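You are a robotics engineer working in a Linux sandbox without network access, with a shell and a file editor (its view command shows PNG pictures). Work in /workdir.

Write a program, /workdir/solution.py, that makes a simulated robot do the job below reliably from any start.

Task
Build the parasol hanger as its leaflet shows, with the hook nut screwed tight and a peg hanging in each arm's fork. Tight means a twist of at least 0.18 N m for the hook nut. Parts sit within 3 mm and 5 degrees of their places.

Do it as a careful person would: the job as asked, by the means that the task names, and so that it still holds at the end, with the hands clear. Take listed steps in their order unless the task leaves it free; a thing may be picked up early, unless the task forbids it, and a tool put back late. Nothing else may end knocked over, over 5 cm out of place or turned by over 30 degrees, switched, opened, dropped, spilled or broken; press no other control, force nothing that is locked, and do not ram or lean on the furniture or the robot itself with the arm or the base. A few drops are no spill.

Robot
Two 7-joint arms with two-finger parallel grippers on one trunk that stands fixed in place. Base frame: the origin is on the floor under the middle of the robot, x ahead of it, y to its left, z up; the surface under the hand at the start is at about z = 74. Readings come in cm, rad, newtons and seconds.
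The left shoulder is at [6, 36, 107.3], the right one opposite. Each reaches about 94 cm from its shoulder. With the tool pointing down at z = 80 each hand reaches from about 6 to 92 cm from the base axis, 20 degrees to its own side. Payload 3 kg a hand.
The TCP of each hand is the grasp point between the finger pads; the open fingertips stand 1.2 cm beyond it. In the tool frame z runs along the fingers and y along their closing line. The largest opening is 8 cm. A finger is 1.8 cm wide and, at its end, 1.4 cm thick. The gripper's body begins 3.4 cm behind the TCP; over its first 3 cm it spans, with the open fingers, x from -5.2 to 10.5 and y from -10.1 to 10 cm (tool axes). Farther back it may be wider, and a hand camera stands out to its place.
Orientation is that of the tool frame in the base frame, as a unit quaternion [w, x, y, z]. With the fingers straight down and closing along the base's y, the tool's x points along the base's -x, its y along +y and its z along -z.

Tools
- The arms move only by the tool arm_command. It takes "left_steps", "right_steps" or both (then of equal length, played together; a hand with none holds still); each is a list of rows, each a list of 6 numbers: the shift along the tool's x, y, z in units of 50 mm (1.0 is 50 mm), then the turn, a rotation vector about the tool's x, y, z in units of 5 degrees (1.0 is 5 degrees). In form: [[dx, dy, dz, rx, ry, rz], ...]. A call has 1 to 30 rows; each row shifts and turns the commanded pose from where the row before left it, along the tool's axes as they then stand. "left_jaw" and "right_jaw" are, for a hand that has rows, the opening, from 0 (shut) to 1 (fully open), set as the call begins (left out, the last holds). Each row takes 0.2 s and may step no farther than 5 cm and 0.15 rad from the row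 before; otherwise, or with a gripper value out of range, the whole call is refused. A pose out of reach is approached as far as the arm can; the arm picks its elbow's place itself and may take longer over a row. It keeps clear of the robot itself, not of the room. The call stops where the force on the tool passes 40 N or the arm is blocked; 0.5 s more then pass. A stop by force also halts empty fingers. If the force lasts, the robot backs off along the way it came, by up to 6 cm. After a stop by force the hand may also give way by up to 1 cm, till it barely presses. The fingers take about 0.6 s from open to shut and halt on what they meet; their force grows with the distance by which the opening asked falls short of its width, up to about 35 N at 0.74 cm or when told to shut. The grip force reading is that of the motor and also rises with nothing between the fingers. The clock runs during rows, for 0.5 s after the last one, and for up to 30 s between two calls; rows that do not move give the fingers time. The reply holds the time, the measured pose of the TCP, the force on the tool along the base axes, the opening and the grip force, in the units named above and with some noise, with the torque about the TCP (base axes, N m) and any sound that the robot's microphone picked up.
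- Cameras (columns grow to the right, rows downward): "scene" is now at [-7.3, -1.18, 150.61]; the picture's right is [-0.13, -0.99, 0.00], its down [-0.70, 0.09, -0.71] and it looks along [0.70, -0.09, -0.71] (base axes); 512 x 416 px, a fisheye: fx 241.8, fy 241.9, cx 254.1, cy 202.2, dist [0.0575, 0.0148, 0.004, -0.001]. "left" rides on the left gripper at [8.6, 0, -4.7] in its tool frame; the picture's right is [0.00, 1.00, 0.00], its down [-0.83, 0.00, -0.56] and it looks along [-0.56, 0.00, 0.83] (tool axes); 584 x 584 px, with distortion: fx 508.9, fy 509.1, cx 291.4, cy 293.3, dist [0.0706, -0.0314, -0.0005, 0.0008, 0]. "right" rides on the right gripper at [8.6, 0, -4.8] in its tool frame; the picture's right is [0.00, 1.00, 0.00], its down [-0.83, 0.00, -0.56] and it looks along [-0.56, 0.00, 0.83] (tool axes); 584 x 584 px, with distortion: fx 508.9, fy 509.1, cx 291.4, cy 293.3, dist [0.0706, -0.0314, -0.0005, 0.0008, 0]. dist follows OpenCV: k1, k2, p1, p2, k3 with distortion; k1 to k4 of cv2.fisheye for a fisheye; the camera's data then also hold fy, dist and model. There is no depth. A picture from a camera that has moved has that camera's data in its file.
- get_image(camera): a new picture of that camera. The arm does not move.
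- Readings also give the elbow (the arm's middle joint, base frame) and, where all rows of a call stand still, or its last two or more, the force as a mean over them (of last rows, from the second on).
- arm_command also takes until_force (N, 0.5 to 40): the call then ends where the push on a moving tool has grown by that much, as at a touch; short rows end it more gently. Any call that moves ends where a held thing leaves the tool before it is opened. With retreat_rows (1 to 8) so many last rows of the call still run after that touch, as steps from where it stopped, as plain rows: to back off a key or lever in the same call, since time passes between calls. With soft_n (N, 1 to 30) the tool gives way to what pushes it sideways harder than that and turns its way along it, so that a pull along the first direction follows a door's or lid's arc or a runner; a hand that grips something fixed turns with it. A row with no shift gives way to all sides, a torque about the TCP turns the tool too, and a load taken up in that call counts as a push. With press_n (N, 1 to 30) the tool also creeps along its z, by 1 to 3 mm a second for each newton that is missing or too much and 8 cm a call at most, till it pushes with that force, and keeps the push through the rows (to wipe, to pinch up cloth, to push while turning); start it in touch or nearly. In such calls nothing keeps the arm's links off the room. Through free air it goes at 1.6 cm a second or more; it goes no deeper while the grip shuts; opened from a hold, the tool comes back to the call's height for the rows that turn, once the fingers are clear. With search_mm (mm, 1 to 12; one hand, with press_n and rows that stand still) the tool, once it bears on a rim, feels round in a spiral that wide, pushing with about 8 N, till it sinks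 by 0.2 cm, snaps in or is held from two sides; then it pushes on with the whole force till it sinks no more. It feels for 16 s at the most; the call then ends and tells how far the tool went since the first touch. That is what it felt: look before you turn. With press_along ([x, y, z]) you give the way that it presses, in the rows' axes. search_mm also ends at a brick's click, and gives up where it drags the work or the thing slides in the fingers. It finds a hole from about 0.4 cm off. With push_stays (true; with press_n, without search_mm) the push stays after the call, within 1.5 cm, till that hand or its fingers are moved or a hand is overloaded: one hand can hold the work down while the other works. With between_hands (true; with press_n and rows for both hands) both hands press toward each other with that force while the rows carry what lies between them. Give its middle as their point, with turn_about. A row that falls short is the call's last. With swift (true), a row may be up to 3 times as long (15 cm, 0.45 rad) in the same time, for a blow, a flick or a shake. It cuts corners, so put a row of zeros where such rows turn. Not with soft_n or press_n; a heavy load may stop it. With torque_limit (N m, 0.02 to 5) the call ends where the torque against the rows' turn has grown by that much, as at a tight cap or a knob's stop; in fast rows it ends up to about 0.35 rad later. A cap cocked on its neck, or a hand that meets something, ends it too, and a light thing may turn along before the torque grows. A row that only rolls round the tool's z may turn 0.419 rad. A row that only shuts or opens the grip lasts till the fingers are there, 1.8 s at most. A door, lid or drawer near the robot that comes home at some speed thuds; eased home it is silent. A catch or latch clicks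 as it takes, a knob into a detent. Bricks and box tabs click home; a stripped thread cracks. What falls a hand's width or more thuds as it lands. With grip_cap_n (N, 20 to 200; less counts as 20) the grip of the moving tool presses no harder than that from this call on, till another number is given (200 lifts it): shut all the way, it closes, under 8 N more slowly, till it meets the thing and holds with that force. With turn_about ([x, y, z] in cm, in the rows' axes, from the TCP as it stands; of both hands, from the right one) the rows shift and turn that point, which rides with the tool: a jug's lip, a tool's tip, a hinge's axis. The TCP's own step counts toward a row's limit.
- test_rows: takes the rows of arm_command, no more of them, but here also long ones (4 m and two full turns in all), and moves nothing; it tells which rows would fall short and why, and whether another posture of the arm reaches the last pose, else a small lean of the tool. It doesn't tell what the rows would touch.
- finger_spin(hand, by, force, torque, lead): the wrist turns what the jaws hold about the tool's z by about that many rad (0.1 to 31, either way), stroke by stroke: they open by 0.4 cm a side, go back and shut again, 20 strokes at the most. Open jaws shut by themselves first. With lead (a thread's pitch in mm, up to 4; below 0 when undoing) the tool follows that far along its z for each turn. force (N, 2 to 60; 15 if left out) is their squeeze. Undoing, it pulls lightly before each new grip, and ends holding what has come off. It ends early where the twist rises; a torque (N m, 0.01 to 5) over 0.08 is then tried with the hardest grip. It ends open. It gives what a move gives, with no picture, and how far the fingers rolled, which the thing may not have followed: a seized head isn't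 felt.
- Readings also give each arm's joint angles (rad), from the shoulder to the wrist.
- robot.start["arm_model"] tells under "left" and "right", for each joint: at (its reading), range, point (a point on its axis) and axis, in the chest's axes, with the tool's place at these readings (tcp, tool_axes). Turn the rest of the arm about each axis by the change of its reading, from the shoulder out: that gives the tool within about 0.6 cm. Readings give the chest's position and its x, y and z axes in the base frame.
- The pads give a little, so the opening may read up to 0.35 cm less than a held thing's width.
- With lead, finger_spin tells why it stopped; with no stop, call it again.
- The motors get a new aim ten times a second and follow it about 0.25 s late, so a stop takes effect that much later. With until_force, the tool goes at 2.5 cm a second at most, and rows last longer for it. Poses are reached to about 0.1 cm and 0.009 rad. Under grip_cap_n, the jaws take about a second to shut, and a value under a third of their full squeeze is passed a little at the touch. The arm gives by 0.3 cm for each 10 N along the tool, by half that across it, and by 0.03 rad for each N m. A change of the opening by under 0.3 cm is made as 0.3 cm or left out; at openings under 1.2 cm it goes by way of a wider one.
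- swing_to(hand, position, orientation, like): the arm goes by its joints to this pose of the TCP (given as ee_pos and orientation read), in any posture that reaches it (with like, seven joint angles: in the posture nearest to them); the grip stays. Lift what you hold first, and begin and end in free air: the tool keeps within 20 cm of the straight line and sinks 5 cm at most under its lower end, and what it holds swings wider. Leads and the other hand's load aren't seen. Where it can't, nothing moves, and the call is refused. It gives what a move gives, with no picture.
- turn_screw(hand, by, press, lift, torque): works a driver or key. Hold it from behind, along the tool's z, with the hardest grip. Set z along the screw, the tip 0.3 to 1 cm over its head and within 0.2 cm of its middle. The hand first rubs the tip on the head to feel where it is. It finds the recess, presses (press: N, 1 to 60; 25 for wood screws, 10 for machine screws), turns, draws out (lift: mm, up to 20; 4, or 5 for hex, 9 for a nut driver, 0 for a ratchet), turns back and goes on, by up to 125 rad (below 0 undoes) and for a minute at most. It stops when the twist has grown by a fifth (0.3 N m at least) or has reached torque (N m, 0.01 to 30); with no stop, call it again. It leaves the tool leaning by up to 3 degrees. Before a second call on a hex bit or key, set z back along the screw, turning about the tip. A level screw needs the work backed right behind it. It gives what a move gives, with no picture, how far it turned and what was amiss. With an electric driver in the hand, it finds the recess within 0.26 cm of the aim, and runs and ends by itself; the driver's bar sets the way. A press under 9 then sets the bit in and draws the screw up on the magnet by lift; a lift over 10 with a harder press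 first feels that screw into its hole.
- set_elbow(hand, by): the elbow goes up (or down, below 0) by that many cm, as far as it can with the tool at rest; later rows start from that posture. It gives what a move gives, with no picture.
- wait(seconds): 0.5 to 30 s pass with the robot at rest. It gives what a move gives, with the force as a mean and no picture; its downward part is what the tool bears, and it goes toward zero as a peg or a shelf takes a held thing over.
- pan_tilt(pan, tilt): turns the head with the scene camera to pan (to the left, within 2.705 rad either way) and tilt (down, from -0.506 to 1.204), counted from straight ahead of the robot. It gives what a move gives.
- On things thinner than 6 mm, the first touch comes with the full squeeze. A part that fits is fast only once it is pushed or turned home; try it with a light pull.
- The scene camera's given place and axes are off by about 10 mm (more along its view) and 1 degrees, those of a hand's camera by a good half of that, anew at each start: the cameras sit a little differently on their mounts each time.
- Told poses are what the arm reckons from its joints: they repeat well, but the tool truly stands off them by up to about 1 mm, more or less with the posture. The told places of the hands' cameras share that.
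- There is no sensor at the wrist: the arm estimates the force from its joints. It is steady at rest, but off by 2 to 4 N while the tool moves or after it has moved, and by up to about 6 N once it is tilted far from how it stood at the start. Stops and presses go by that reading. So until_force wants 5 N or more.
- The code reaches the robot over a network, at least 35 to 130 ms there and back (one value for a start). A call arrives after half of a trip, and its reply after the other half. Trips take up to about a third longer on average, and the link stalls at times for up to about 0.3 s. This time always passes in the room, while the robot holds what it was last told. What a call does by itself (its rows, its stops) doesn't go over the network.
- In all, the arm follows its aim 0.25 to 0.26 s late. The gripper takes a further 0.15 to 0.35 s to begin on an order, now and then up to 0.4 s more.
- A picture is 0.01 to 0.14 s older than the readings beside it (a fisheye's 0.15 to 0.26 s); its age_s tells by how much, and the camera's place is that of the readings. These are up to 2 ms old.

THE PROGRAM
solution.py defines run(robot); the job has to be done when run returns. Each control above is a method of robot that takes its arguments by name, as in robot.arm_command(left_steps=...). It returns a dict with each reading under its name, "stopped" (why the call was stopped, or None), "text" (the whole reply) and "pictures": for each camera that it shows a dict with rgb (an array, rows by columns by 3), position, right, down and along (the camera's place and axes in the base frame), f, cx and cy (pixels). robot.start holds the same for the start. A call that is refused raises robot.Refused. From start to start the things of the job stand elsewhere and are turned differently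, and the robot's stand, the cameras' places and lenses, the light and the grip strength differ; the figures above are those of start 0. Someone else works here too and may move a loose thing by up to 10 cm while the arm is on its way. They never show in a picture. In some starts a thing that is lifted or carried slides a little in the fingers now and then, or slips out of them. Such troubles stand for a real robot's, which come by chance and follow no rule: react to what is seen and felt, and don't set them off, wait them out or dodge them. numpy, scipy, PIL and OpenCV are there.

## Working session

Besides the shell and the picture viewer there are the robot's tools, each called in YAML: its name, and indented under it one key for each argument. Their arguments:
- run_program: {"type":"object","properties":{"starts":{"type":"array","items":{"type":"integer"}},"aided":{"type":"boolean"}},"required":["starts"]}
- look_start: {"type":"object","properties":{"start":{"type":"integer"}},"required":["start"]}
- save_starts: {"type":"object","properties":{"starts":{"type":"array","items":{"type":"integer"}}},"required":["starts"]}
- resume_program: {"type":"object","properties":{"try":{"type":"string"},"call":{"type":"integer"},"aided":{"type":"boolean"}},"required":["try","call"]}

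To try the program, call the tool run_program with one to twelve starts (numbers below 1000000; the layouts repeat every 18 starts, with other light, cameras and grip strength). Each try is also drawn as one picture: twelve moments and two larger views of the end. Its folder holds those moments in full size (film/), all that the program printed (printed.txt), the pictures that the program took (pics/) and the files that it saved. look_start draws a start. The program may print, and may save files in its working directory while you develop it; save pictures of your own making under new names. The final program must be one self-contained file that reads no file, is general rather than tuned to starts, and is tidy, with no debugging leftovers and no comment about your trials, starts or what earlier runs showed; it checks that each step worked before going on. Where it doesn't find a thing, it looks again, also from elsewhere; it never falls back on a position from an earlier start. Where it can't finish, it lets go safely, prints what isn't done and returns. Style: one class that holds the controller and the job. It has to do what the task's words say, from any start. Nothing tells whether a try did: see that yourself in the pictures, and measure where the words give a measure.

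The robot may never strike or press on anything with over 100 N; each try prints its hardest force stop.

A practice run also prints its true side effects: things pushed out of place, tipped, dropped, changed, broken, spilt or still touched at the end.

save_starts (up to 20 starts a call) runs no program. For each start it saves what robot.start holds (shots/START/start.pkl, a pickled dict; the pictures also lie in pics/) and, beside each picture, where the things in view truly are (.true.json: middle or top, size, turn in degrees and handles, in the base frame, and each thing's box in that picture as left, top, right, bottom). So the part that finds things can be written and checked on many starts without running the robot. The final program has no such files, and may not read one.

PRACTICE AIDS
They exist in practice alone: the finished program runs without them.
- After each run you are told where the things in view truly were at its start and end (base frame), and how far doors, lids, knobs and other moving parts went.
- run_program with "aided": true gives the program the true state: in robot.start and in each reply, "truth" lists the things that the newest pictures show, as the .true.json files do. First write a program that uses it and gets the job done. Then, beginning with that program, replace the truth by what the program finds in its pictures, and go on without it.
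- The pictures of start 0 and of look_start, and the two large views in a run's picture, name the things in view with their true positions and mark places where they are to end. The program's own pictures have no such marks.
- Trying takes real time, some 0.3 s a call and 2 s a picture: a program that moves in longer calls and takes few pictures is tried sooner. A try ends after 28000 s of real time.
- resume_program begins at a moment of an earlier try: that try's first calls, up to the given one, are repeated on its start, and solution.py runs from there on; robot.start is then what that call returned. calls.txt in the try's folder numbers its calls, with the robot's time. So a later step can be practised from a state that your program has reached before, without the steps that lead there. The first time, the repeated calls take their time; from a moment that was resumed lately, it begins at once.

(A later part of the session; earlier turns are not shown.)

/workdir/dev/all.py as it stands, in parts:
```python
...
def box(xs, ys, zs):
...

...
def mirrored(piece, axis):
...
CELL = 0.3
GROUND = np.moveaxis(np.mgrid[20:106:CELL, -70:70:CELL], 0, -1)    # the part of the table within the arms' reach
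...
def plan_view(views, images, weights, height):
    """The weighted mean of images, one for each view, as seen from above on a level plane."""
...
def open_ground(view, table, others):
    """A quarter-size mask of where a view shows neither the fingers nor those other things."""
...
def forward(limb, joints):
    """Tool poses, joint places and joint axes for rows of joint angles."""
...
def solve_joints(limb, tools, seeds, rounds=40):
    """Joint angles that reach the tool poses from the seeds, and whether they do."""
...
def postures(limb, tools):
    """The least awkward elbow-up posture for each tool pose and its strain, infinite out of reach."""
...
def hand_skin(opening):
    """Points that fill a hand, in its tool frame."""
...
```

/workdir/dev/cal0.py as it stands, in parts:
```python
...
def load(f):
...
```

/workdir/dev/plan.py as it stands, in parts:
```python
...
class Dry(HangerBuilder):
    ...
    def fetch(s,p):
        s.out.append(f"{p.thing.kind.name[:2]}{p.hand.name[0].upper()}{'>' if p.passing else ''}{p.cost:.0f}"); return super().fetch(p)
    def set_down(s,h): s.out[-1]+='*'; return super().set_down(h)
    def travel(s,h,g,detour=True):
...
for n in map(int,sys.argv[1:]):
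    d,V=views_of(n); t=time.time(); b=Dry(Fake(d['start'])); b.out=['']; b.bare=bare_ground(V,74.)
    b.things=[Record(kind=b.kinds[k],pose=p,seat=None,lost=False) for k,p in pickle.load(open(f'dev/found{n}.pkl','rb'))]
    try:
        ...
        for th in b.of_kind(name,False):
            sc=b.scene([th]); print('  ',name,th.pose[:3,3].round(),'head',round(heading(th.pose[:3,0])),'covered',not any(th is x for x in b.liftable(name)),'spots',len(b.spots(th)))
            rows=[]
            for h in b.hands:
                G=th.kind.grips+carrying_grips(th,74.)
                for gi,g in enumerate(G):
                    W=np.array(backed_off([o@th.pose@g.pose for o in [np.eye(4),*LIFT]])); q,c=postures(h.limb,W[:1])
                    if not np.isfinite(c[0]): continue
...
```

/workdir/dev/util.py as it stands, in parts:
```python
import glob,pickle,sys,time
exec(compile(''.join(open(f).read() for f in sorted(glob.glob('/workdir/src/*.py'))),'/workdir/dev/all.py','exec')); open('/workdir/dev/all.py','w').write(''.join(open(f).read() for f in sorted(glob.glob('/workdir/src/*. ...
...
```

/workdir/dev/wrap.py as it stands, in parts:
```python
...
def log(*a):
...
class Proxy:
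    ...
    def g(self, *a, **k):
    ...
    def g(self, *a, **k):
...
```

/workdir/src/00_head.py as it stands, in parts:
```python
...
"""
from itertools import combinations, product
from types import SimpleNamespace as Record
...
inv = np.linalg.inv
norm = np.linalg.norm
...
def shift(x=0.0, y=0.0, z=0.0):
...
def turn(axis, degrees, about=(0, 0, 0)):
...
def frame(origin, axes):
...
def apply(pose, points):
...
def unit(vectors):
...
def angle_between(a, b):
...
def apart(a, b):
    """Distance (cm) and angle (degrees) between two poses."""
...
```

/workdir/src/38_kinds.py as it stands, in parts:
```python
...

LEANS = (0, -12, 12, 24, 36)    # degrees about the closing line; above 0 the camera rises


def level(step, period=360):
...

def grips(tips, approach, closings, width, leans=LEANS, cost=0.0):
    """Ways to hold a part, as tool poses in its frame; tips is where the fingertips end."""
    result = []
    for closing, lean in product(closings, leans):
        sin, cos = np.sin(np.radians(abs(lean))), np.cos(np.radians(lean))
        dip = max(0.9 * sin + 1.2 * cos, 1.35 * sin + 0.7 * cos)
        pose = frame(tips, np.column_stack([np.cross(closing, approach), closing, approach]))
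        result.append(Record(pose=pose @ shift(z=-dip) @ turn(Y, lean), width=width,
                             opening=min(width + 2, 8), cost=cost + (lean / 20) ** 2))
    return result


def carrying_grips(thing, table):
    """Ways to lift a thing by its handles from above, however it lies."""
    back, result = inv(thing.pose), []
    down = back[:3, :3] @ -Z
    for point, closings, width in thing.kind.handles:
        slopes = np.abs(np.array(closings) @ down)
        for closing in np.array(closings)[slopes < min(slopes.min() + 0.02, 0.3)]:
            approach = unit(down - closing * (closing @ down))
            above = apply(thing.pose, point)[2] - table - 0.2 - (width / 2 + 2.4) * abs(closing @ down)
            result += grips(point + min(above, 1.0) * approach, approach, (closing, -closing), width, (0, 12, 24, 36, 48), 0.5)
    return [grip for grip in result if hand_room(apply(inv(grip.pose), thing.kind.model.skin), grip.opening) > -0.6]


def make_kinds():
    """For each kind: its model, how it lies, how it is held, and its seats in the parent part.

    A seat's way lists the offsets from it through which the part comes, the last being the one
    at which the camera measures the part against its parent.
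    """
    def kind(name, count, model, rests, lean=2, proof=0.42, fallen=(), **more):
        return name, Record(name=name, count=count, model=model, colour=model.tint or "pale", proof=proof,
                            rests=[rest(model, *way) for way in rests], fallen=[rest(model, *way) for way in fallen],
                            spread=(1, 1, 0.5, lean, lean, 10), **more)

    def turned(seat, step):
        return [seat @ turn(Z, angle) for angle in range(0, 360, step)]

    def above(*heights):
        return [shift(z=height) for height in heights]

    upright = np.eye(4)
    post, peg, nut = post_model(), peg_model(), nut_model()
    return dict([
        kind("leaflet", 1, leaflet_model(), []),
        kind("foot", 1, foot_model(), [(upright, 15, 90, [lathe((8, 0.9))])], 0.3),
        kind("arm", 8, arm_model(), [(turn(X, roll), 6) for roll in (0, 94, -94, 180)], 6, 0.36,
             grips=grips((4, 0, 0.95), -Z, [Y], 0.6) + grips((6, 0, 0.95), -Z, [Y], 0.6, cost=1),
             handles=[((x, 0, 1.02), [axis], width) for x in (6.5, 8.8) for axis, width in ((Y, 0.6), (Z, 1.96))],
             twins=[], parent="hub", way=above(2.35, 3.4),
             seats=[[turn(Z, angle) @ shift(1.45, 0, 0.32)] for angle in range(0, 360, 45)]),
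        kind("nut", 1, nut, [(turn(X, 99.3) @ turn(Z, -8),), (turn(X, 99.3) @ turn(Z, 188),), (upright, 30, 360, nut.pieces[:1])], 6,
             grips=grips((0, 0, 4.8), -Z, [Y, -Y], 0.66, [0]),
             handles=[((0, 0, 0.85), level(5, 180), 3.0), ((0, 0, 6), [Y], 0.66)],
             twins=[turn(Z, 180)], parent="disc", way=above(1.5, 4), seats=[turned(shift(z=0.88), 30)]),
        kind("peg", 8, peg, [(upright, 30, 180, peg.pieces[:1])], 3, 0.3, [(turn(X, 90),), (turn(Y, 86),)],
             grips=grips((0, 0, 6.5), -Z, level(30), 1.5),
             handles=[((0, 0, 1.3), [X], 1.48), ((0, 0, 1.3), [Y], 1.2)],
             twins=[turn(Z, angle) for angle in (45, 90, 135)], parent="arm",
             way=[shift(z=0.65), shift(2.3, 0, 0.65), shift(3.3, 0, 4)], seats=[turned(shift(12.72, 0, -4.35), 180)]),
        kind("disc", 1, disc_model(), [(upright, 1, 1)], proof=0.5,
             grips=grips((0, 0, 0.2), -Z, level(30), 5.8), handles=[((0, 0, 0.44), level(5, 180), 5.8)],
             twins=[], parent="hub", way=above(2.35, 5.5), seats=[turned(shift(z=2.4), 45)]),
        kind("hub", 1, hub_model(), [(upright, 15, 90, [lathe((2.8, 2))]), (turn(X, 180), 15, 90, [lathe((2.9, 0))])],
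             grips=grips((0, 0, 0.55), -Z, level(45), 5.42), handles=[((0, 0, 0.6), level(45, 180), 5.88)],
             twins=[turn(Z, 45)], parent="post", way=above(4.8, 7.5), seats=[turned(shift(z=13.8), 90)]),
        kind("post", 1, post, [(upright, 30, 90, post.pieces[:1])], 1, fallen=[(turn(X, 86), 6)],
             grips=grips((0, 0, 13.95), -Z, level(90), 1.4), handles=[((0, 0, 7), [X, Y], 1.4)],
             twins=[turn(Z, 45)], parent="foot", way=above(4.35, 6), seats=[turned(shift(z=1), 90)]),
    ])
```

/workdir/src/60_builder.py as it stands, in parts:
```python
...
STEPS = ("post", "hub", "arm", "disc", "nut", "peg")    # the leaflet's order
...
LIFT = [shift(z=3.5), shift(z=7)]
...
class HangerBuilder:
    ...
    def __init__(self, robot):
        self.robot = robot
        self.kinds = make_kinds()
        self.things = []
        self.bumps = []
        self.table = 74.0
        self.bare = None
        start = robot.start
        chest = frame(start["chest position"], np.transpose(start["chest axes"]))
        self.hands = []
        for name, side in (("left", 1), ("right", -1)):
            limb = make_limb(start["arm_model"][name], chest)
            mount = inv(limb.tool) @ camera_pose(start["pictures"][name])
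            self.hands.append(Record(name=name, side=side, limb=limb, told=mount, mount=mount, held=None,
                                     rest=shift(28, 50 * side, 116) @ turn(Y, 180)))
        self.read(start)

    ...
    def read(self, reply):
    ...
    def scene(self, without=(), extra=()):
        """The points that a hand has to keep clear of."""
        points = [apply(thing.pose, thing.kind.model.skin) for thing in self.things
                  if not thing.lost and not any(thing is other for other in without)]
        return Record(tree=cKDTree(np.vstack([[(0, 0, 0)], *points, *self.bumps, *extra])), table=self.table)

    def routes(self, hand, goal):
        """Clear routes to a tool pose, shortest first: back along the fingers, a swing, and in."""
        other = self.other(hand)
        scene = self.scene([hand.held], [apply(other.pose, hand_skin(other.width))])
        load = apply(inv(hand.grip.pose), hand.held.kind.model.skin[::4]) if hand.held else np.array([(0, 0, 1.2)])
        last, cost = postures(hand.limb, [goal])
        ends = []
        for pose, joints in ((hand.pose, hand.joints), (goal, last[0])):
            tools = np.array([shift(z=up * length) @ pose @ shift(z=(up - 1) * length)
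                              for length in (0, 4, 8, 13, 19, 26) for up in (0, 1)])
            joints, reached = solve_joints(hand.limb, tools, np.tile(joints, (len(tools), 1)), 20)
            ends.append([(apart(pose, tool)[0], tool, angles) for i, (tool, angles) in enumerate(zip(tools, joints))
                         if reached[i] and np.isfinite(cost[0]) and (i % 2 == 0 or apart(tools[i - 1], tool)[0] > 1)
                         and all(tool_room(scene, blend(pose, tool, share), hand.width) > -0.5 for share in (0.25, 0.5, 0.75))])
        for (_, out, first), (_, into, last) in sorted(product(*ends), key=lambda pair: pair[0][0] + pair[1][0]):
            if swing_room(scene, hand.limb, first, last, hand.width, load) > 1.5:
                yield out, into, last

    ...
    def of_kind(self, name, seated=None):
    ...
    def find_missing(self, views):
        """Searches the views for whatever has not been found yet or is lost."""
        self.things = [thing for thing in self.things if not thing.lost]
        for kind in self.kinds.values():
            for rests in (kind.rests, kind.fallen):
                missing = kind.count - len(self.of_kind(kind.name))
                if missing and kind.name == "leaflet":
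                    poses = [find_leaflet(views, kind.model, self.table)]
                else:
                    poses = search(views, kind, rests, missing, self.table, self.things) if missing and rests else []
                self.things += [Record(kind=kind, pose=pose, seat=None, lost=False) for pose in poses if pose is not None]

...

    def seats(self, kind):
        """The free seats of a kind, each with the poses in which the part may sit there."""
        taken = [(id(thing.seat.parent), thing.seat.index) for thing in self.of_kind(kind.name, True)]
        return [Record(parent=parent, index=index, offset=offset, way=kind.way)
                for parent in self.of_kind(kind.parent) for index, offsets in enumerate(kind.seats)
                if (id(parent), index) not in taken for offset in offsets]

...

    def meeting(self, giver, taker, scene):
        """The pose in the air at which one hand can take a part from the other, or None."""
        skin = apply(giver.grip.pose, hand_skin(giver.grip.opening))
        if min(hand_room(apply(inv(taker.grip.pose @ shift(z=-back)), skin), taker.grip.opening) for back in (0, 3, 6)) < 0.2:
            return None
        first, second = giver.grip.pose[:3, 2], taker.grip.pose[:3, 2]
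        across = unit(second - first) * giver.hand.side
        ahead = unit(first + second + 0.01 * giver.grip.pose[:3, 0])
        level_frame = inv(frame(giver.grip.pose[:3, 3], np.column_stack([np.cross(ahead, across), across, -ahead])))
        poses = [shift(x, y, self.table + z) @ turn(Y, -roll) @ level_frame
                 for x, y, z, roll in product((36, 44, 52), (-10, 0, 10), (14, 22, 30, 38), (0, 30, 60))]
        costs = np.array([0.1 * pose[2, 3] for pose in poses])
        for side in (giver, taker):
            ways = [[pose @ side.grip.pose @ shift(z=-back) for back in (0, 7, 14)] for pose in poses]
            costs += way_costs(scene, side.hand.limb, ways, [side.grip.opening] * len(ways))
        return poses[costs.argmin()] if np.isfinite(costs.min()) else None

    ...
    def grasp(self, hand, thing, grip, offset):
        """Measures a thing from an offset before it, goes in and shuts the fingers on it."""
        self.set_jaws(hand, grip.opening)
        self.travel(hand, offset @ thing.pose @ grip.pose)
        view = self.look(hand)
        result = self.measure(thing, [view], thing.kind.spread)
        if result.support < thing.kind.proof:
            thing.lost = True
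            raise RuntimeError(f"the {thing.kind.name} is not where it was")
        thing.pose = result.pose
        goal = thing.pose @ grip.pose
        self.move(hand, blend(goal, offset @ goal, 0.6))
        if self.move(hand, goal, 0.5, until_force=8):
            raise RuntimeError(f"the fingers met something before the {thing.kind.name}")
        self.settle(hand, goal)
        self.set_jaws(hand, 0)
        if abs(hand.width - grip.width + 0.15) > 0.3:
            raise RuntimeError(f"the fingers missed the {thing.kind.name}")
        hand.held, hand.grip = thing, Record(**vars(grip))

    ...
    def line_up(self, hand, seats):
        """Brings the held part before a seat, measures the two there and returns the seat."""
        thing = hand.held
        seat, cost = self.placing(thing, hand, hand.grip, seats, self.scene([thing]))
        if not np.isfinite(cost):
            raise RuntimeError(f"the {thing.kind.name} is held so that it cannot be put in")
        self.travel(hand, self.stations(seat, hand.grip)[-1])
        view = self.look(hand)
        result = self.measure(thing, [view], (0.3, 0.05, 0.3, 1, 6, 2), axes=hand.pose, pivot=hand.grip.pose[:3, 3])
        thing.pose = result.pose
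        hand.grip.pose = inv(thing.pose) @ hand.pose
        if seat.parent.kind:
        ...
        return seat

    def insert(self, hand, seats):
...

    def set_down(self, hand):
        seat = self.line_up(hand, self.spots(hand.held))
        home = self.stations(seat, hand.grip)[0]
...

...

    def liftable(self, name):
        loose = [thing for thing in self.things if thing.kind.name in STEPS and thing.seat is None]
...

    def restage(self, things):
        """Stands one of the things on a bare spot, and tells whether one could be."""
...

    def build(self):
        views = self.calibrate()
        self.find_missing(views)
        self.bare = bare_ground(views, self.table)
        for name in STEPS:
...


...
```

View /workdir/v/a.png

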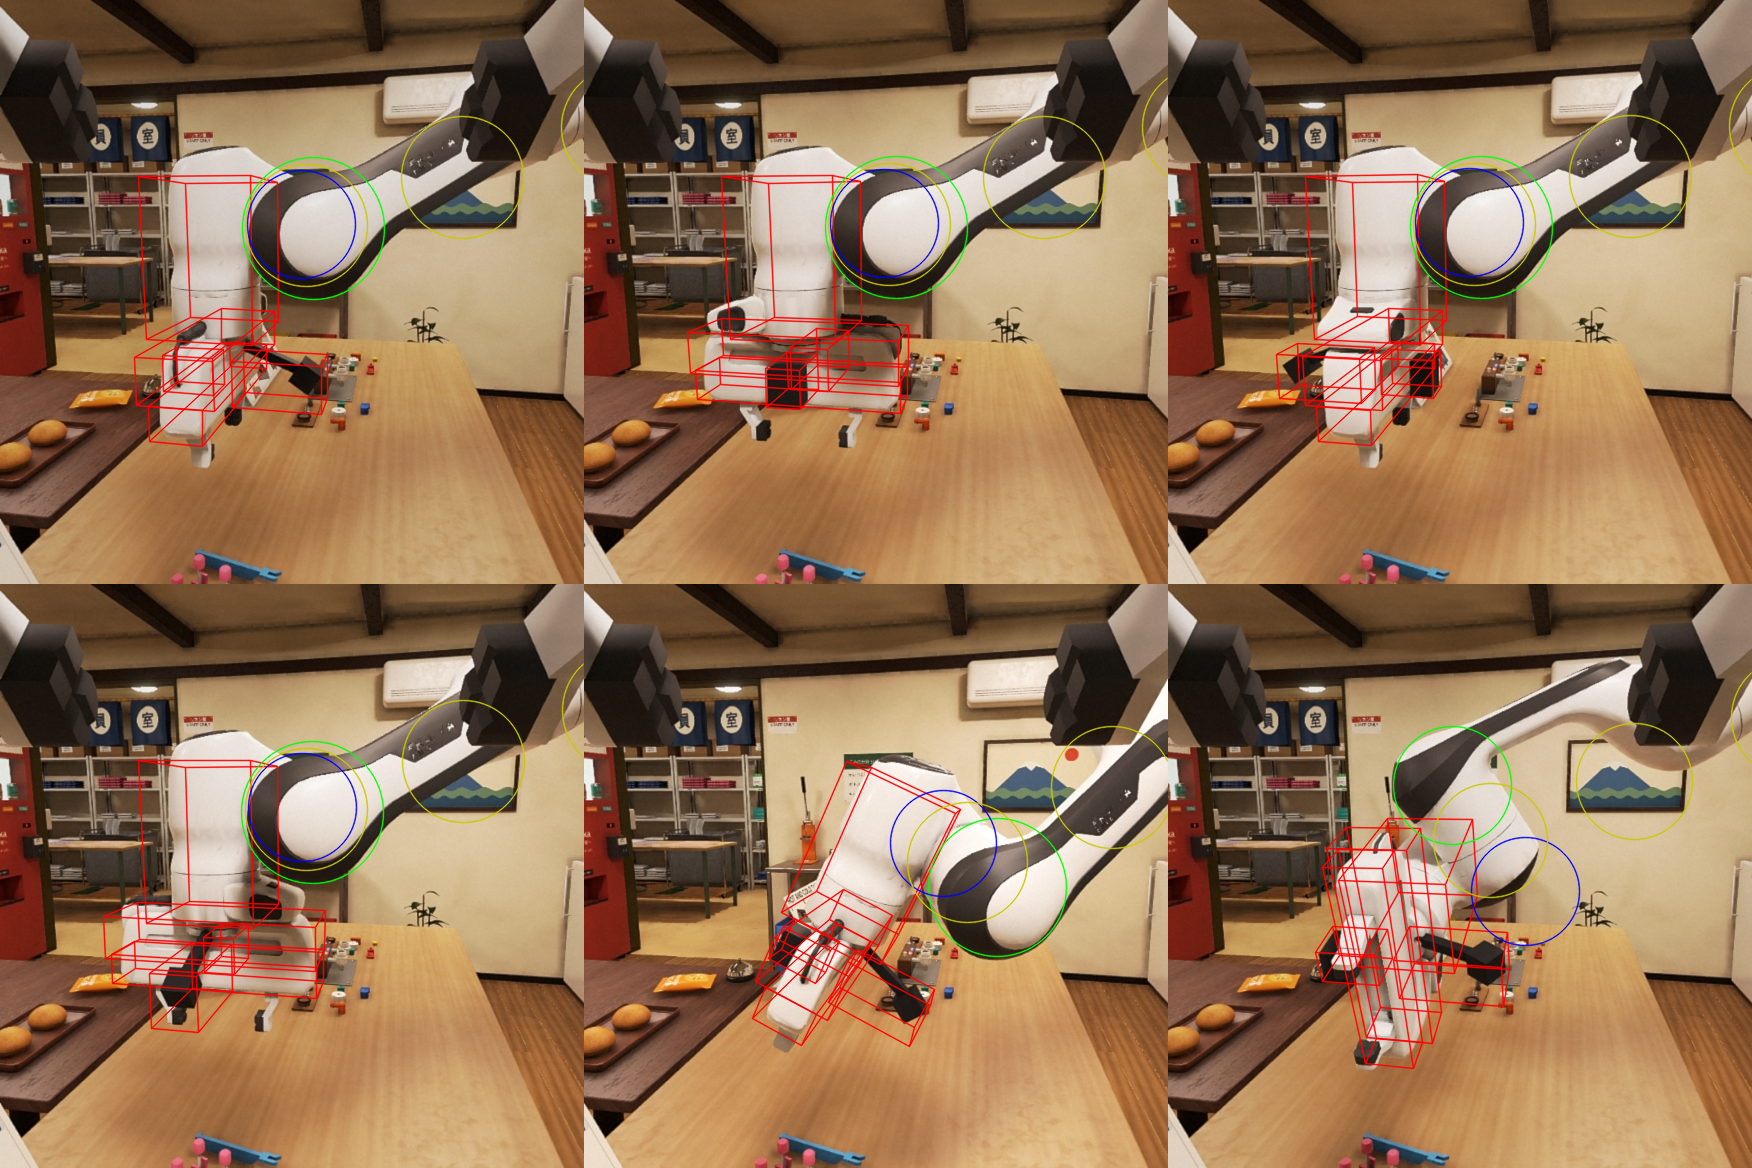

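```bash
cd /workdir; rm dev/extra.py; python - <<'EOF'
p='src/38_kinds.py'; s=open(p).read()
a=s.index('def grips('); b=s.index('def make_kinds')
s=s[:a]+'''def grips(tips, approach, closings, width, leans=LEANS, cost=0.0):
    """Ways to hold a part, as tool poses in its frame; tips is where the fingertips end.

    entry is the pose in which the fingers shut, and pose the one in which they then hold the part.
    """
    result = []
    for closing, lean in product(closings, leans):
        sin, cos = np.sin(np.radians(abs(lean))), np.cos(np.radians(lean))
        dip = max(0.9 * sin + 1.2 * cos, 1.35 * sin + 0.7 * cos)
        pose = frame(tips, np.column_stack([np.cross(closing, approach), closing, approach])) @ shift(z=-dip) @ turn(Y, lean)
        result.append(Record(pose=pose, entry=pose, width=width, opening=min(width + 1.8, 8), cost=cost + (lean / 20) ** 2))
    return result


def carrying_grips(thing, table, skews=((0, 0),)):
    """Ways to lift a thing by its handles from above, however it lies.

    A skew is a yaw and a roll (degrees) of the closing line off the handle's own. The fingers then
    turn the thing as they shut, which lets the wide hand into tight places.
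    """
    up, result = thing.pose[2, :3], []
    for point, closings, width, deepest in thing.kind.handles:
        closings = np.vstack([closings, np.negative(closings)])
        slopes = np.abs(closings @ up)
        for closing, (yaw, roll) in product(closings[slopes < min(slopes.min() + 0.02, 0.4)], skews):
            line = apply(turn(up, yaw) @ turn(unit(np.cross(up, closing)), roll), closing)
            nearest = closings[(closings @ line).argmax()]
            mismatch = angle_between(line, nearest)
            opening = min(width + 1.6 + mismatch / 20, 8)
            depth = min(deepest, apply(thing.pose, point)[2] - table - 0.2 - (opening / 2 + 1.4) * abs(line @ up))
            approach = unit(line * (line @ up) - up)
            for grip in grips(point + depth * approach, approach, [line], width, (0, 12, 24, 36, 48), 0.5 + mismatch / 5):
                grip.pose = turn(unit(np.cross(line, nearest)), mismatch, point) @ grip.entry
                grip.opening = opening
                if depth > 0.1 and hand_room(apply(inv(grip.entry), thing.kind.model.skin), opening) > 0:
                    result.append(grip)
    return result


'''+s[b:]
s=s.replace('''LEANS = (0, -12, 12, 24, 36)    # degrees about the closing line; above 0 the camera rises
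''','''LEANS = (0, -12, 12, 24, 36)    # degrees about the closing line; above 0 the camera rises
SKEWS = list(product((0, -15, 15, -30, 30), (0, -8, 8, -15, 15, -22, 22)))
''')
s=s.replace('''handles=[((x, 0, 1.02), [axis], width) for x in (6.5, 8.8) for axis, width in ((Y, 0.6), (Z, 1.96))],''',
'''handles=[((x, 0, 1.45), [Y], 0.6, 0.5) for x in (2, 4.5, 7, 9.3)] + [((12, 0, 1.85), [Y], 1.58, 0.9)]
             + [((x, 0, 1.02), [Z], 1.96, 1) for x in (2, 5.5, 8.6)],''')
s=s.replace('''handles=[((0, 0, 0.85), level(5, 180), 3.0), ((0, 0, 6), [Y], 0.66)],''','''handles=[((0, 0, 0.85), level(3, 180), 3.0, 1), ((0, 0, 6), [Y], 0.66, 1.2)]
             + [((0, 0, 5.14), [turn(Y, angle)[:3, 0]], 3.8, 1) for angle in range(-45, 46, 15)],''')
s=s.replace("handles=[((0, 0, 1.3), [X], 1.48), ((0, 0, 1.3), [Y], 1.2)],","handles=[((0, 0, 1.3), [X], 1.48, 1), ((0, 0, 1.3), [Y], 1.2, 1)],")
s=s.replace("handles=[((0, 0, 0.44), level(5, 180), 5.8)]","handles=[((0, 0, 0.44), level(10, 180), 5.8, 0.3)]")
s=s.replace("handles=[((0, 0, 0.6), level(45, 180), 5.88)]","handles=[((0, 0, 1.3), level(45, 180), 5.65, 0.7)]")
s=s.replace("handles=[((0, 0, 7), [X, Y], 1.4)]","handles=[((0, 0, 7), [X, Y], 1.4, 1)]")
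open(p,'w').write(s)
EOF
cat > src/45_room.py <<'EOF'
# ---------------------------------------------------------------- keeping clear

BODY = np.array([((-2.1, -10.2, -6.4), (2.1, 10.2, -3.4)), ((-3.2, -10.4, -11), (3.2, 10.4, -6.4)),
                 ((-3.2, -8.7, -14.5), (3.2, 8.7, -11)), ((-5.2, -1.6, -8), (0, 1.6, -4.3)),
                 ((7, -1.7, -7.5), (10.6, 1.7, -3.4)), ((2, -1.3, -10), (8, 1.3, -5.5)), ((-4.2, -4.2, -29), (4.2, 4.2, -10.5))])
FINGER = np.array([((-0.9, 0, 0.7), (0.9, 1.4, 1.2)), ((-1.35, 0, -0.7), (1.35, 1.45, 0.7)),
                   ((-1.35, 0, -3.4), (1.35, 2.6, -0.7))])
FOREARM = np.array([(0, 0, 5.5), (0, 8, 5.5), (0.2, 8, 4.5), (0.4, 7, 5), (0.6, 3, 6.5), (0.8, 0, 6.5), (1, 0, 7)])
HOLDER_HEIGHT = 3.6    # the tallest of the parts' holders, which are seen only as edges on the table


def fill(boxes, step):
    return np.vstack([box(*(np.linspace(low, high, int((high - low) / step) + 2) for low, high in limits.T)) for limits in boxes])


BODY_POINTS, FINGER_POINTS = fill(BODY, 1.5), fill(FINGER, 0.5)


def finger_points(opening):
    return np.vstack(mirrored(FINGER_POINTS + (0, opening / 2, 0), Y))


def hand_points(opening):
    return np.vstack([BODY_POINTS, finger_points(opening)])


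def distance_to(boxes, points):
    outside = np.maximum(np.maximum(boxes[:, 0] - points[:, None], points[:, None] - boxes[:, 1]), 0)
    return np.sqrt(np.einsum("nki,nki->nk", outside, outside).min(initial=1e4))


def hand_room(points, opening):
    """The room to spare between a hand and points in its tool frame; below 0 they are too near."""
    beside = np.column_stack([points[:, 0], np.abs(points[:, 1]) - opening / 2, points[:, 2]])
    return min(distance_to(BODY, points) - 0.35, 3 * distance_to(FINGER, beside[points[:, 2] > -6]) - 0.75)


def on_ground(plan, points):
    """The values of a map of the table under points."""
    return plan[tuple(np.clip(np.int32((points[:, :2] - GROUND[0, 0]) / CELL + 0.5), 0, np.array(plan.shape) - 1).T)]


def tool_room(scene, tool, opening):
    """The room to spare round a hand."""
    if apply(tool, finger_points(opening))[:, 2].min() < scene.table + 0.05:
        return -1.0
    body = apply(tool, BODY_POINTS)
    room = np.min(body[:, 2] - HOLDER_HEIGHT * (on_ground(scene.bare, body) < 0.7)) - scene.table - 0.4
    if room < 0:
        return room
    near = scene.tree.data[scene.tree.query_ball_point(apply(tool, (0, 0, -11)), 21, return_sorted=False)]
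    near = apply(inv(tool), near)
    return min(2 * room, hand_room(near[np.all(np.abs(near[:, :2] - (2.5, 0)) < (11.5, 13.5), axis=1)], opening), 3)


def limb_room(scene, limb, joints):
    """The room to spare round the forearm, a row of balls, for rows of joint angles."""
    _, points, axes = forward(limb, joints)
    wrist, elbow, side = points[:, 5, None], points[:, 3, None], axes[:, 5, None]
    centres = wrist + FOREARM[:, :1] * (elbow - wrist) + FOREARM[:, 1:2] * side
    gaps = np.minimum(scene.tree.query(centres, distance_upper_bound=12)[0], centres[..., 2] - scene.table - HOLDER_HEIGHT)
    return np.min(gaps - FOREARM[:, 2], axis=1) - 0.8


def way_costs(scene, limb, ways, openings):
    """What it costs an arm to follow each way, a list of tool poses: infinite if it cannot."""
    ways = np.asarray(ways)
    joints, costs = postures(limb, ways[:, 0])
    least = np.full(len(ways), np.inf)
    for k in range(ways.shape[1]):
        open_ways = np.flatnonzero(np.isfinite(costs))
        if not len(open_ways):
            break
        joints[open_ways], reached = solve_joints(limb, ways[open_ways, k], joints[open_ways], 14 if k else 0)
        room = np.minimum([tool_room(scene, ways[i, k], openings[i]) for i in open_ways], limb_room(scene, limb, joints[open_ways]))
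        least[open_ways] = np.minimum(least[open_ways], room)
        costs[open_ways[~reached | (room <= 0)]] = np.inf
    return costs + 1.5 * np.maximum(1.8 - least, 0) ** 2


def backed_off(poses):
    """A way with two more poses, by which the hand comes to its far end."""
    return poses + [poses[-1] @ shift(z=-6), poses[-1] @ shift(z=-12)]


def swing_room(scene, limb, first, last, opening, load):
    """The least room to spare while the joints go straight from first to last with a load of points."""
    joints = np.linspace(first, last, int(np.abs(last - first).max() / 0.07) + 3)
    tools = forward(limb, joints)[0]
    carried = np.vstack([apply(tool, load) for tool in tools])
    room = min(limb_room(scene, limb, joints).min(), scene.tree.query(carried, distance_upper_bound=9)[0].min() - 0.5,
               carried[:, 2].min() - scene.table - HOLDER_HEIGHT + 0.5)
    for tool in tools:
        if room > 2:
            room = min(room, tool_room(scene, tool, opening))
    return room


def covered(thing, others):
    """Whether another thing lies on this one."""
    skin = apply(thing.pose, thing.kind.model.skin)
    tree = cKDTree(skin[:, :2])
    for other in others:
        points = apply(other.pose, other.kind.model.skin)
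        pairs = tree.sparse_distance_matrix(cKDTree(points[:, :2]), 0.3, output_type="ndarray")
        if len(pairs) > 20 and 0.3 < np.mean(points[pairs["j"], 2] - skin[pairs["i"], 2]) < 6:
            return True
    return False


def bare_ground(views, table, known):
    """For each cell of the table, how far it is from edges that no known thing accounts for."""
    edges = []
    for view in views:
        shade = cv2.GaussianBlur(np.log(view.rgb + 10), (0, 0), 1.2)
        edges.append(np.hypot(cv2.Sobel(shade, -1, 1, 0), cv2.Sobel(shade, -1, 0, 1)).max(axis=2))
    others = [(thing.kind.model, thing.pose) for thing in known]
    masks = [cv2.erode(open_ground(view, table, others), np.ones((3, 3))) for view in views]
    busy = plan_view(views, edges, masks, table)[0]
    seen = plan_view(views, edges, [open_ground(view, table, ()) for view in views], table)[1]
    return cv2.distanceTransform(np.uint8(seen & (busy < 0.25)), cv2.DIST_L2, 3) * CELL


EOF
python - <<'EOF'
p='/workdir/src/60_builder.py'; s=open(p).read()
s=s.replace("self.bare = None","self.bare = np.zeros(GROUND.shape[:2])")
s=s.replace("*self.bumps, *extra])), table=self.table)","*self.bumps, *extra])), table=self.table, bare=self.bare)")
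s=s.replace("hand_skin(","hand_points(").replace("hand.width) > -0.5 for share","hand.width) > -0.3 for share").replace("hand.width, load) > 1.5:","hand.width, load) > 2:")
s=s.replace("self.bare = bare_ground(views, self.table)","self.bare = bare_ground(views, self.table, self.things)")
a=s.index('    def seats(self'); b=s.index('    def meeting(')
s=s[:a]+'''    def loose(self):
        return [thing for thing in self.things if thing.kind.name in STEPS and thing.seat is None]

    def seats(self, kind):
        """The free seats of a kind, each once for every pose in which the part may sit there."""
        taken = [thing.seat.key for thing in self.of_kind(kind.name, True)]
        return [Record(parent=parent, key=(parent.number, index), offset=offset, way=kind.way, cost=0.0)
                for parent in self.of_kind(kind.parent) for index, offsets in enumerate(kind.seats)
                if (parent.number, index) not in taken for offset in offsets]

    def spots(self, thing, attitude):
        """Seats on the bare table, near the hanger but out of its way, for a thing in that attitude."""
        axis = self.of_kind("foot")[0].pose[:2, 3]
        model, points = thing.kind.model, self.scene([thing]).tree.data
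        corners = apply(attitude, model.corners)
        centred = shift(*-apply(attitude, model.middle)[:2], -corners[:, 2].min()) @ attitude
        regions = cv2.connectedComponents(np.uint8(self.bare > 1.5))[1]
        clear = self.bare * (regions == on_ground(regions, axis[None]))
        clear = np.minimum(clear, cKDTree(points[:, :2]).query(GROUND, distance_upper_bound=9)[0])
        cells = GROUND[::9, ::9][clear[::9, ::9] > 3]
        result = []
        for cell in cells[np.argsort(norm(cells - (axis[0] - 22, axis[1]), axis=1))]:
            place = Record(kind=None, pose=shift(*cell, self.table))
            for offset in [turn(Z, angle) @ centred for angle in range(0, 360, 45)]:
                outline_points = apply(place.pose @ offset, model.skin[::5])
                if on_ground(clear, outline_points).min() > 3 and norm(outline_points[:, :2] - axis, axis=1).min() > 23:
                    result.append(Record(parent=place, key=None, offset=offset, way=LIFT, cost=len(result) / 40))
            if len(result) >= 40:
                break
        return result

    def stations(self, seat, grip):
        """The tool's poses at a seat and along its way."""
        return [seat.parent.pose @ offset @ seat.offset @ grip.pose for offset in [np.eye(4), *seat.way]]

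    def picks(self, thing, grips):
        """The hands and grips that can lift a thing, cheapest first."""
        scene, skin = self.scene([thing]), thing.kind.model.skin[::3]
        least = min(scene.tree.query(apply(thing.pose, skin))[0].min() - 0.15, 0.3)
        options = [Record(thing=thing, grip=grip, way=backed_off([offset @ thing.pose @ grip.entry for offset in [np.eye(4), *LIFT]]))
                   for grip in grips if tool_room(scene, thing.pose @ grip.entry, grip.opening) > 0
                   and scene.tree.query(apply(thing.pose @ grip.entry @ inv(grip.pose), skin), distance_upper_bound=1)[0].min() > least]
        picks = [Record(**vars(option), hand=hand, cost=cost + option.grip.cost, passing=None) for hand in self.hands if options
                 for option, cost in zip(options, way_costs(scene, hand.limb, [o.way for o in options], [o.grip.opening for o in options]))]
        return sorted((pick for pick in picks if np.isfinite(pick.cost)), key=lambda pick: pick.cost)

    def carrying_picks(self, thing):
        """Any ways to lift a thing, with skewed grips only if there is no good one without."""
        if covered(thing, [other for other in self.loose() if other is not thing]):
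            return []
        picks = self.picks(thing, thing.kind.grips + carrying_grips(thing, self.table))
        if not picks or picks[0].cost > 6:
            picks += self.picks(thing, carrying_grips(thing, self.table, SKEWS[1:]))
        return sorted(picks, key=lambda pick: pick.cost)

    def shut_in(self, kind, seat, picks):
        """Whether a part in that seat would block all of these ways to lift another."""
        ghost = Record(tree=cKDTree(apply(seat.parent.pose @ seat.offset, kind.model.skin)), table=self.table, bare=self.bare)
        for hand in self.hands:
            own = [pick for pick in picks if pick.hand is hand and pick.cost < picks[0].cost + 4][:30]
            if own and way_costs(ghost, hand.limb, [p.way for p in own], [p.grip.opening for p in own]).min() < picks[0].cost + 4:
                return False
        return bool(picks)

    def placing(self, thing, hand, grip, seats):
        """The costs of the seats for a thing that is held in this way."""
        ways = [backed_off(self.stations(seat, grip)) for seat in seats]
        if thing.kind.name == "nut" and seats[0].key:
            ways = [[way[0] @ turn(Z, angle) for angle in (90, 140, 190, 140, 90, 45, 0, -10)] + way for way in ways]
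        return way_costs(self.scene([thing]), hand.limb, ways, [grip.opening] * len(ways)) + [seat.cost for seat in seats]

    def direct_plan(self, picks, seats):
        """The cheapest of the picks that leads to one of the seats with the same hand, with that seat."""
        best, known = Record(cost=np.inf), {}
        for pick in sorted(picks, key=lambda pick: pick.cost)[:60]:
            if pick.cost > best.cost - 0.2 or not seats:
                break
            key = (pick.hand.name, id(pick.grip))
            if key not in known:
                known[key] = self.placing(pick.thing, pick.hand, pick.grip, seats)
            costs = pick.cost + known[key] - [pick.thing.number in getattr(seat, "blocks", ()) and 3 for seat in seats]
            if costs.min() < best.cost:
                best = Record(**{**vars(pick), "cost": costs.min()}, seat=seats[costs.argmin()])
        return best if np.isfinite(best.cost) else None

    def passing_plan(self, picks, seats):
        """A way to bring a thing to one of the seats by passing it from hand to hand."""
        if not picks or not seats:
            return None
        thing, places = picks[0].thing, []
        for hand, grip in product(self.hands, thing.kind.grips):
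            if any(pick.hand is not hand for pick in picks):
                costs = self.placing(thing, hand, grip, seats)
                places.append(Record(hand=hand, grip=grip, cost=grip.cost + costs.min(), seat=seats[costs.argmin()]))
        for pick, place in sorted(product(picks[:40], places), key=lambda pair: pair[0].cost + pair[1].cost):
            if pick.hand is not place.hand and np.isfinite(place.cost):
                place.meeting = self.meeting(pick, place, self.scene([thing]))
                if place.meeting is not None:
                    return Record(**{**vars(pick), "passing": place}, seat=place.seat)
        return None

'''+s[b:]
s=s.replace("taker.grip.opening) for back in (0, 3, 6)) < 0.2:","taker.grip.opening) for back in (0, 3, 6)) < 0.7:")
s=s.replace("self.travel(hand, offset @ thing.pose @ grip.pose)","self.travel(hand, offset @ thing.pose @ grip.entry)").replace("goal = thing.pose @ grip.pose\n","goal = thing.pose @ grip.entry\n")
s=s.replace('''        seat, cost = self.placing(thing, hand, hand.grip, seats, self.scene([thing]))
        if not np.isfinite(cost):
            raise RuntimeError(f"the {thing.kind.name} is held so that it cannot be put in")
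''','''        costs = self.placing(thing, hand, hand.grip, seats)
        if not np.isfinite(costs.min()):
            raise RuntimeError(f"the {thing.kind.name} is held so that it cannot be put in")
        seat = seats[costs.argmin()]
''')
s=s.replace('''    def set_down(self, hand):
        seat = self.line_up(hand, self.spots(hand.held))''','''    def set_down(self, hand, spots):
        seat = self.line_up(hand, spots)''')
s=s.replace('''                self.things += [Record(kind=kind, pose=pose, seat=None, lost=False) for pose in poses if pose is not None]''','''                self.things += [Record(kind=kind, pose=pose, seat=None, lost=False, number=next(self.numbers))
                                for pose in poses if pose is not None]''')
s=s.replace("        self.bumps = []\n","        self.numbers = count()\n        self.bumps = []\n")
a=s.index('    def liftable('); b=s.index('    def build(')
s=s[:a]+'''    def restage(self, thing):
        """Moves a thing to a bare spot, upright if that can be done, and tells whether it could."""
        picks = self.carrying_picks(thing)
        upright = self.spots(thing, np.eye(4)) if picks else []
        plan, spots = self.direct_plan(picks, upright) or self.passing_plan(picks, upright), upright
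        if picks and not plan:
            spots = self.spots(thing, frame((0, 0, 0), thing.pose[:3, :3]))
            plan = self.direct_plan(picks, spots)
        if plan:
            self.set_down(self.fetch(plan), spots)
        return bool(plan)

    def add(self, name):
        """Puts in one more part of a kind, or first moves a part that is in trouble where it lies."""
        kind, axis = self.kinds[name], self.of_kind("foot")[0].pose[:2, 3]
        seats = self.seats(kind)
        lifts = {thing.number: self.carrying_picks(thing) for thing in self.loose()
                 if thing.kind is kind or name in ("post", "arm") and norm(thing.pose[:2, 3] - axis) < 36}
        blocks = {seat.key: seat for seat in seats}
        blocks = {key: [number for number, picks in lifts.items() if self.shut_in(kind, seat, picks)] for key, seat in blocks.items()}
        for seat in seats:
            seat.blocks, seat.cost = blocks[seat.key], 3.0 * len(blocks[seat.key])
        own = sorted(self.of_kind(name, False), key=lambda thing: norm(apply(thing.pose, kind.model.middle)[:2] - axis))
        plan = self.direct_plan([Record(**{**vars(pick), "cost": pick.cost + 0.7 * rank}) for rank, thing in enumerate(own)
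                                 for pick in lifts[thing.number] if any(pick.grip is grip for grip in kind.grips)], seats)
        for thing in own:
            if not plan and (thing.pose[2, 2] < 0.8 or name == "post"):
                plan = self.passing_plan(lifts[thing.number], seats)
        in_trouble = [thing for thing in self.loose() if thing.number in plan.seat.blocks and thing is not plan.thing] if plan else own
        if any(self.restage(thing) for thing in in_trouble):
            return
        if not plan:
            raise RuntimeError(f"no {name} can be taken")
        self.insert(self.fetch(plan), [seat for seat in seats if seat.key == plan.seat.key])

'''+s[b:]
open(p,'w').write(s)
p='/workdir/src/00_head.py'; s=open(p).read()
s=s.replace("from itertools import combinations, product","from itertools import count, product"); open(p,'w').write(s)
p='/workdir/dev/plan.py'; s=open(p).read()
s=s.replace("; b.bare=bare_ground(V,74.)","").replace("lost=False) for k,p in pickle.load(open(f'dev/found{n}.pkl','rb'))]","lost=False,number=next(b.numbers)) for k,p in pickle.load(open(f'dev/found{n}.pkl','rb'))]; b.bare=bare_ground(V,74.,b.things)")
s=s.replace("def set_down(s,h): s.out[-1]+='*'; return super().set_down(h)","def set_down(s,h,p): s.out[-1]+='*'; return super().set_down(h,p)")
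s=s.replace("{p.cost:.0f}\")","{'~' if apart(p.grip.pose,p.grip.entry)[1]>3 else ''}{p.cost:.0f}\")")
s=s.replace(""",'covered',not any(th is x for x in b.liftable(name)),'spots',len(b.spots(th)))""",",'picks',len(b.carrying_picks(th)),'spots',len(b.spots(th,np.eye(4))))").replace("G=th.kind.grips+carrying_grips(th,74.)","G=th.kind.grips+carrying_grips(th,74.,SKEWS[::3])").replace("o@th.pose@g.pose","o@th.pose@g.entry")
open(p,'w').write(s)
EOF
grep -n "count" src/*.py | grep -v '"""' | cut -c1-110 | head -30
```

```text
src/00_head.py:7:from itertools import count, product
src/10_solids.py:52:        count = int(norm(b - a) / 0.06) + 1
src/10_solids.py:53:        points = a + (np.arange(count)[:, None] + 0.5) / count * (b - a)
src/10_solids.py:54:        samples.append(np.hstack([points, np.tile(np.r_[unit(b - a), n1, n2], (count, 1))]
src/20_parts.py:3:def around(piece, count):
src/20_parts.py:4:    return [apply(turn(Z, 360 * k / count), piece) for k in range(count)]
src/30_vision.py:132:            return Record(pose=guess, support=0.0, count=0, covariance=inv(prior), shares
src/30_vision.py:154:    return Record(pose=pose, support=np.concatenate(hits).mean(), count=sum(map(len, hits
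src/35_search.py:48:def best_views(views, point, count):
src/35_search.py:51:    return [views[i] for i in np.argsort(offsets)[:count] if offsets[i] < 40]
src/35_search.py:54:def search(views, kind, rests, count, table, known):
src/35_search.py:66:    for _ in range(2 * count + 8):
src/35_search.py:69:        if peaks[cell] < (0.75 * min(sure) if len(sure) >= count else 0.12):
src/35_search.py:85:        if result.support > kind.proof and result.count > 40:
src/35_search.py:92:    return [result.pose for result in sorted(found, key=lambda result: -result.support)[:c
src/38_kinds.py:56:    def kind(name, count, model, rests, lean=2, proof=0.42, fallen=(), **more):
src/38_kinds.py:57:        return name, Record(name=name, count=count, model=model, colour=model.tint or "pale
src/60_builder.py:26:        self.numbers = count()
src/60_builder.py:223:                missing = kind.count - len(self.of_kind(kind.name))
```

```bash
cd /workdir; sed -i 's/from itertools import count, product/from itertools import product/' src/00_head.py; sed -i 's/self.numbers = count()/self.numbers = iter(range(10 ** 6))/' src/60_builder.py; sed -i 's/^import glob,pickle,sys,time/import glob,pickle,sys,time\nfrom itertools import combinations/' dev/util.py
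export OMP_NUM_THREADS=1 OPENBLAS_NUM_THREADS=1 WHY=1; timeout 560 python dev/plan.py 0 1 2 3 4 5 6 7 8 >/tmp/a 2>&1 & timeout 560 python dev/plan.py 9 10 11 12 13 14 15 16 17 >/tmp/b 2>&1; wait; cat /tmp/a /tmp/b
```

```text
0.6824243068695068
0  poL0 huL8 arL0 arL1 arR1 arL1 arL1 arR1 peR2* arR1 arL3* diL1* arL6 diL2 nuL>1 peR3 peR3 peR3 peR3 peR3 peR4 peR4 peR1* peL0 131s short 0
1  poL0 huL3 arR1 arR1 arL1 arL1 arR1 arL1 arL1 arL8 FAIL no disc can be taken[array([80.,  7., 74.])] 97s short 0
   disc [80.  7. 74.] head 13 picks 0 spots 40
       left True 1 103 [-1.  -0.4 -0.4  0.6  3. ] [-0.8  2.2  5.1 25.1 30.3] True
       left True 1 133 [-1.  -0.4 -0.4 -0.8  3. ] [-0.8  2.2  5.1 25.1 30.3] True
2  poL0 huL3 arL2 arR2 arL2 arR2 arR2 nuR6* arR2 arL>4 arL>4 diL4 nuL>1 peR2 peR2 peR2 peR2 peR1 peR2 peR1 peR3 161s short 0
0.7767941951751709
9  arL~7* poL0 huL3 arL1 arR1 arL1 arL1 arL1 arL2 arL1 peR3* peR1* arR0 diL5 nuL>1 peR1 peR0 peL0 peR1 peR1 peR0 peR4 peR4 140s short 0
10  poL0 huR3 arL0 arL1 arL1 arR1 arL1 diL1* arR1 arR1 arR>5dd FAIL no clear route for the left hand[array([ 54., -11.,  94.])] 91s short 0
   arm [ 54. -11.  94.] head 156 picks 14 spots 40
       left True 47 -7 [2. 3. 3. 3. 3.] [19.4 22.8 26.1 30.  33.9] True
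       right True 47 -7 [2. 3. 3. 3. 3.] [29.  32.3 35.5 39.3 43.1] True
11  poL0 huR3 arL2 arR1 arL2 arL2 arL3 diR2* arR1 arR1* arR0 arL0 diR2 nuL>1 peR1 peR0 peR1 peR0 peR1 peR0 peR2 peR1 173s short 0
12  poL0 huL5 arR0 arR1 arL1 arL2 arL3 arR3 arR7 FAIL no arm can be taken[array([ 77., -38.,  74.])] 88s short 0
```

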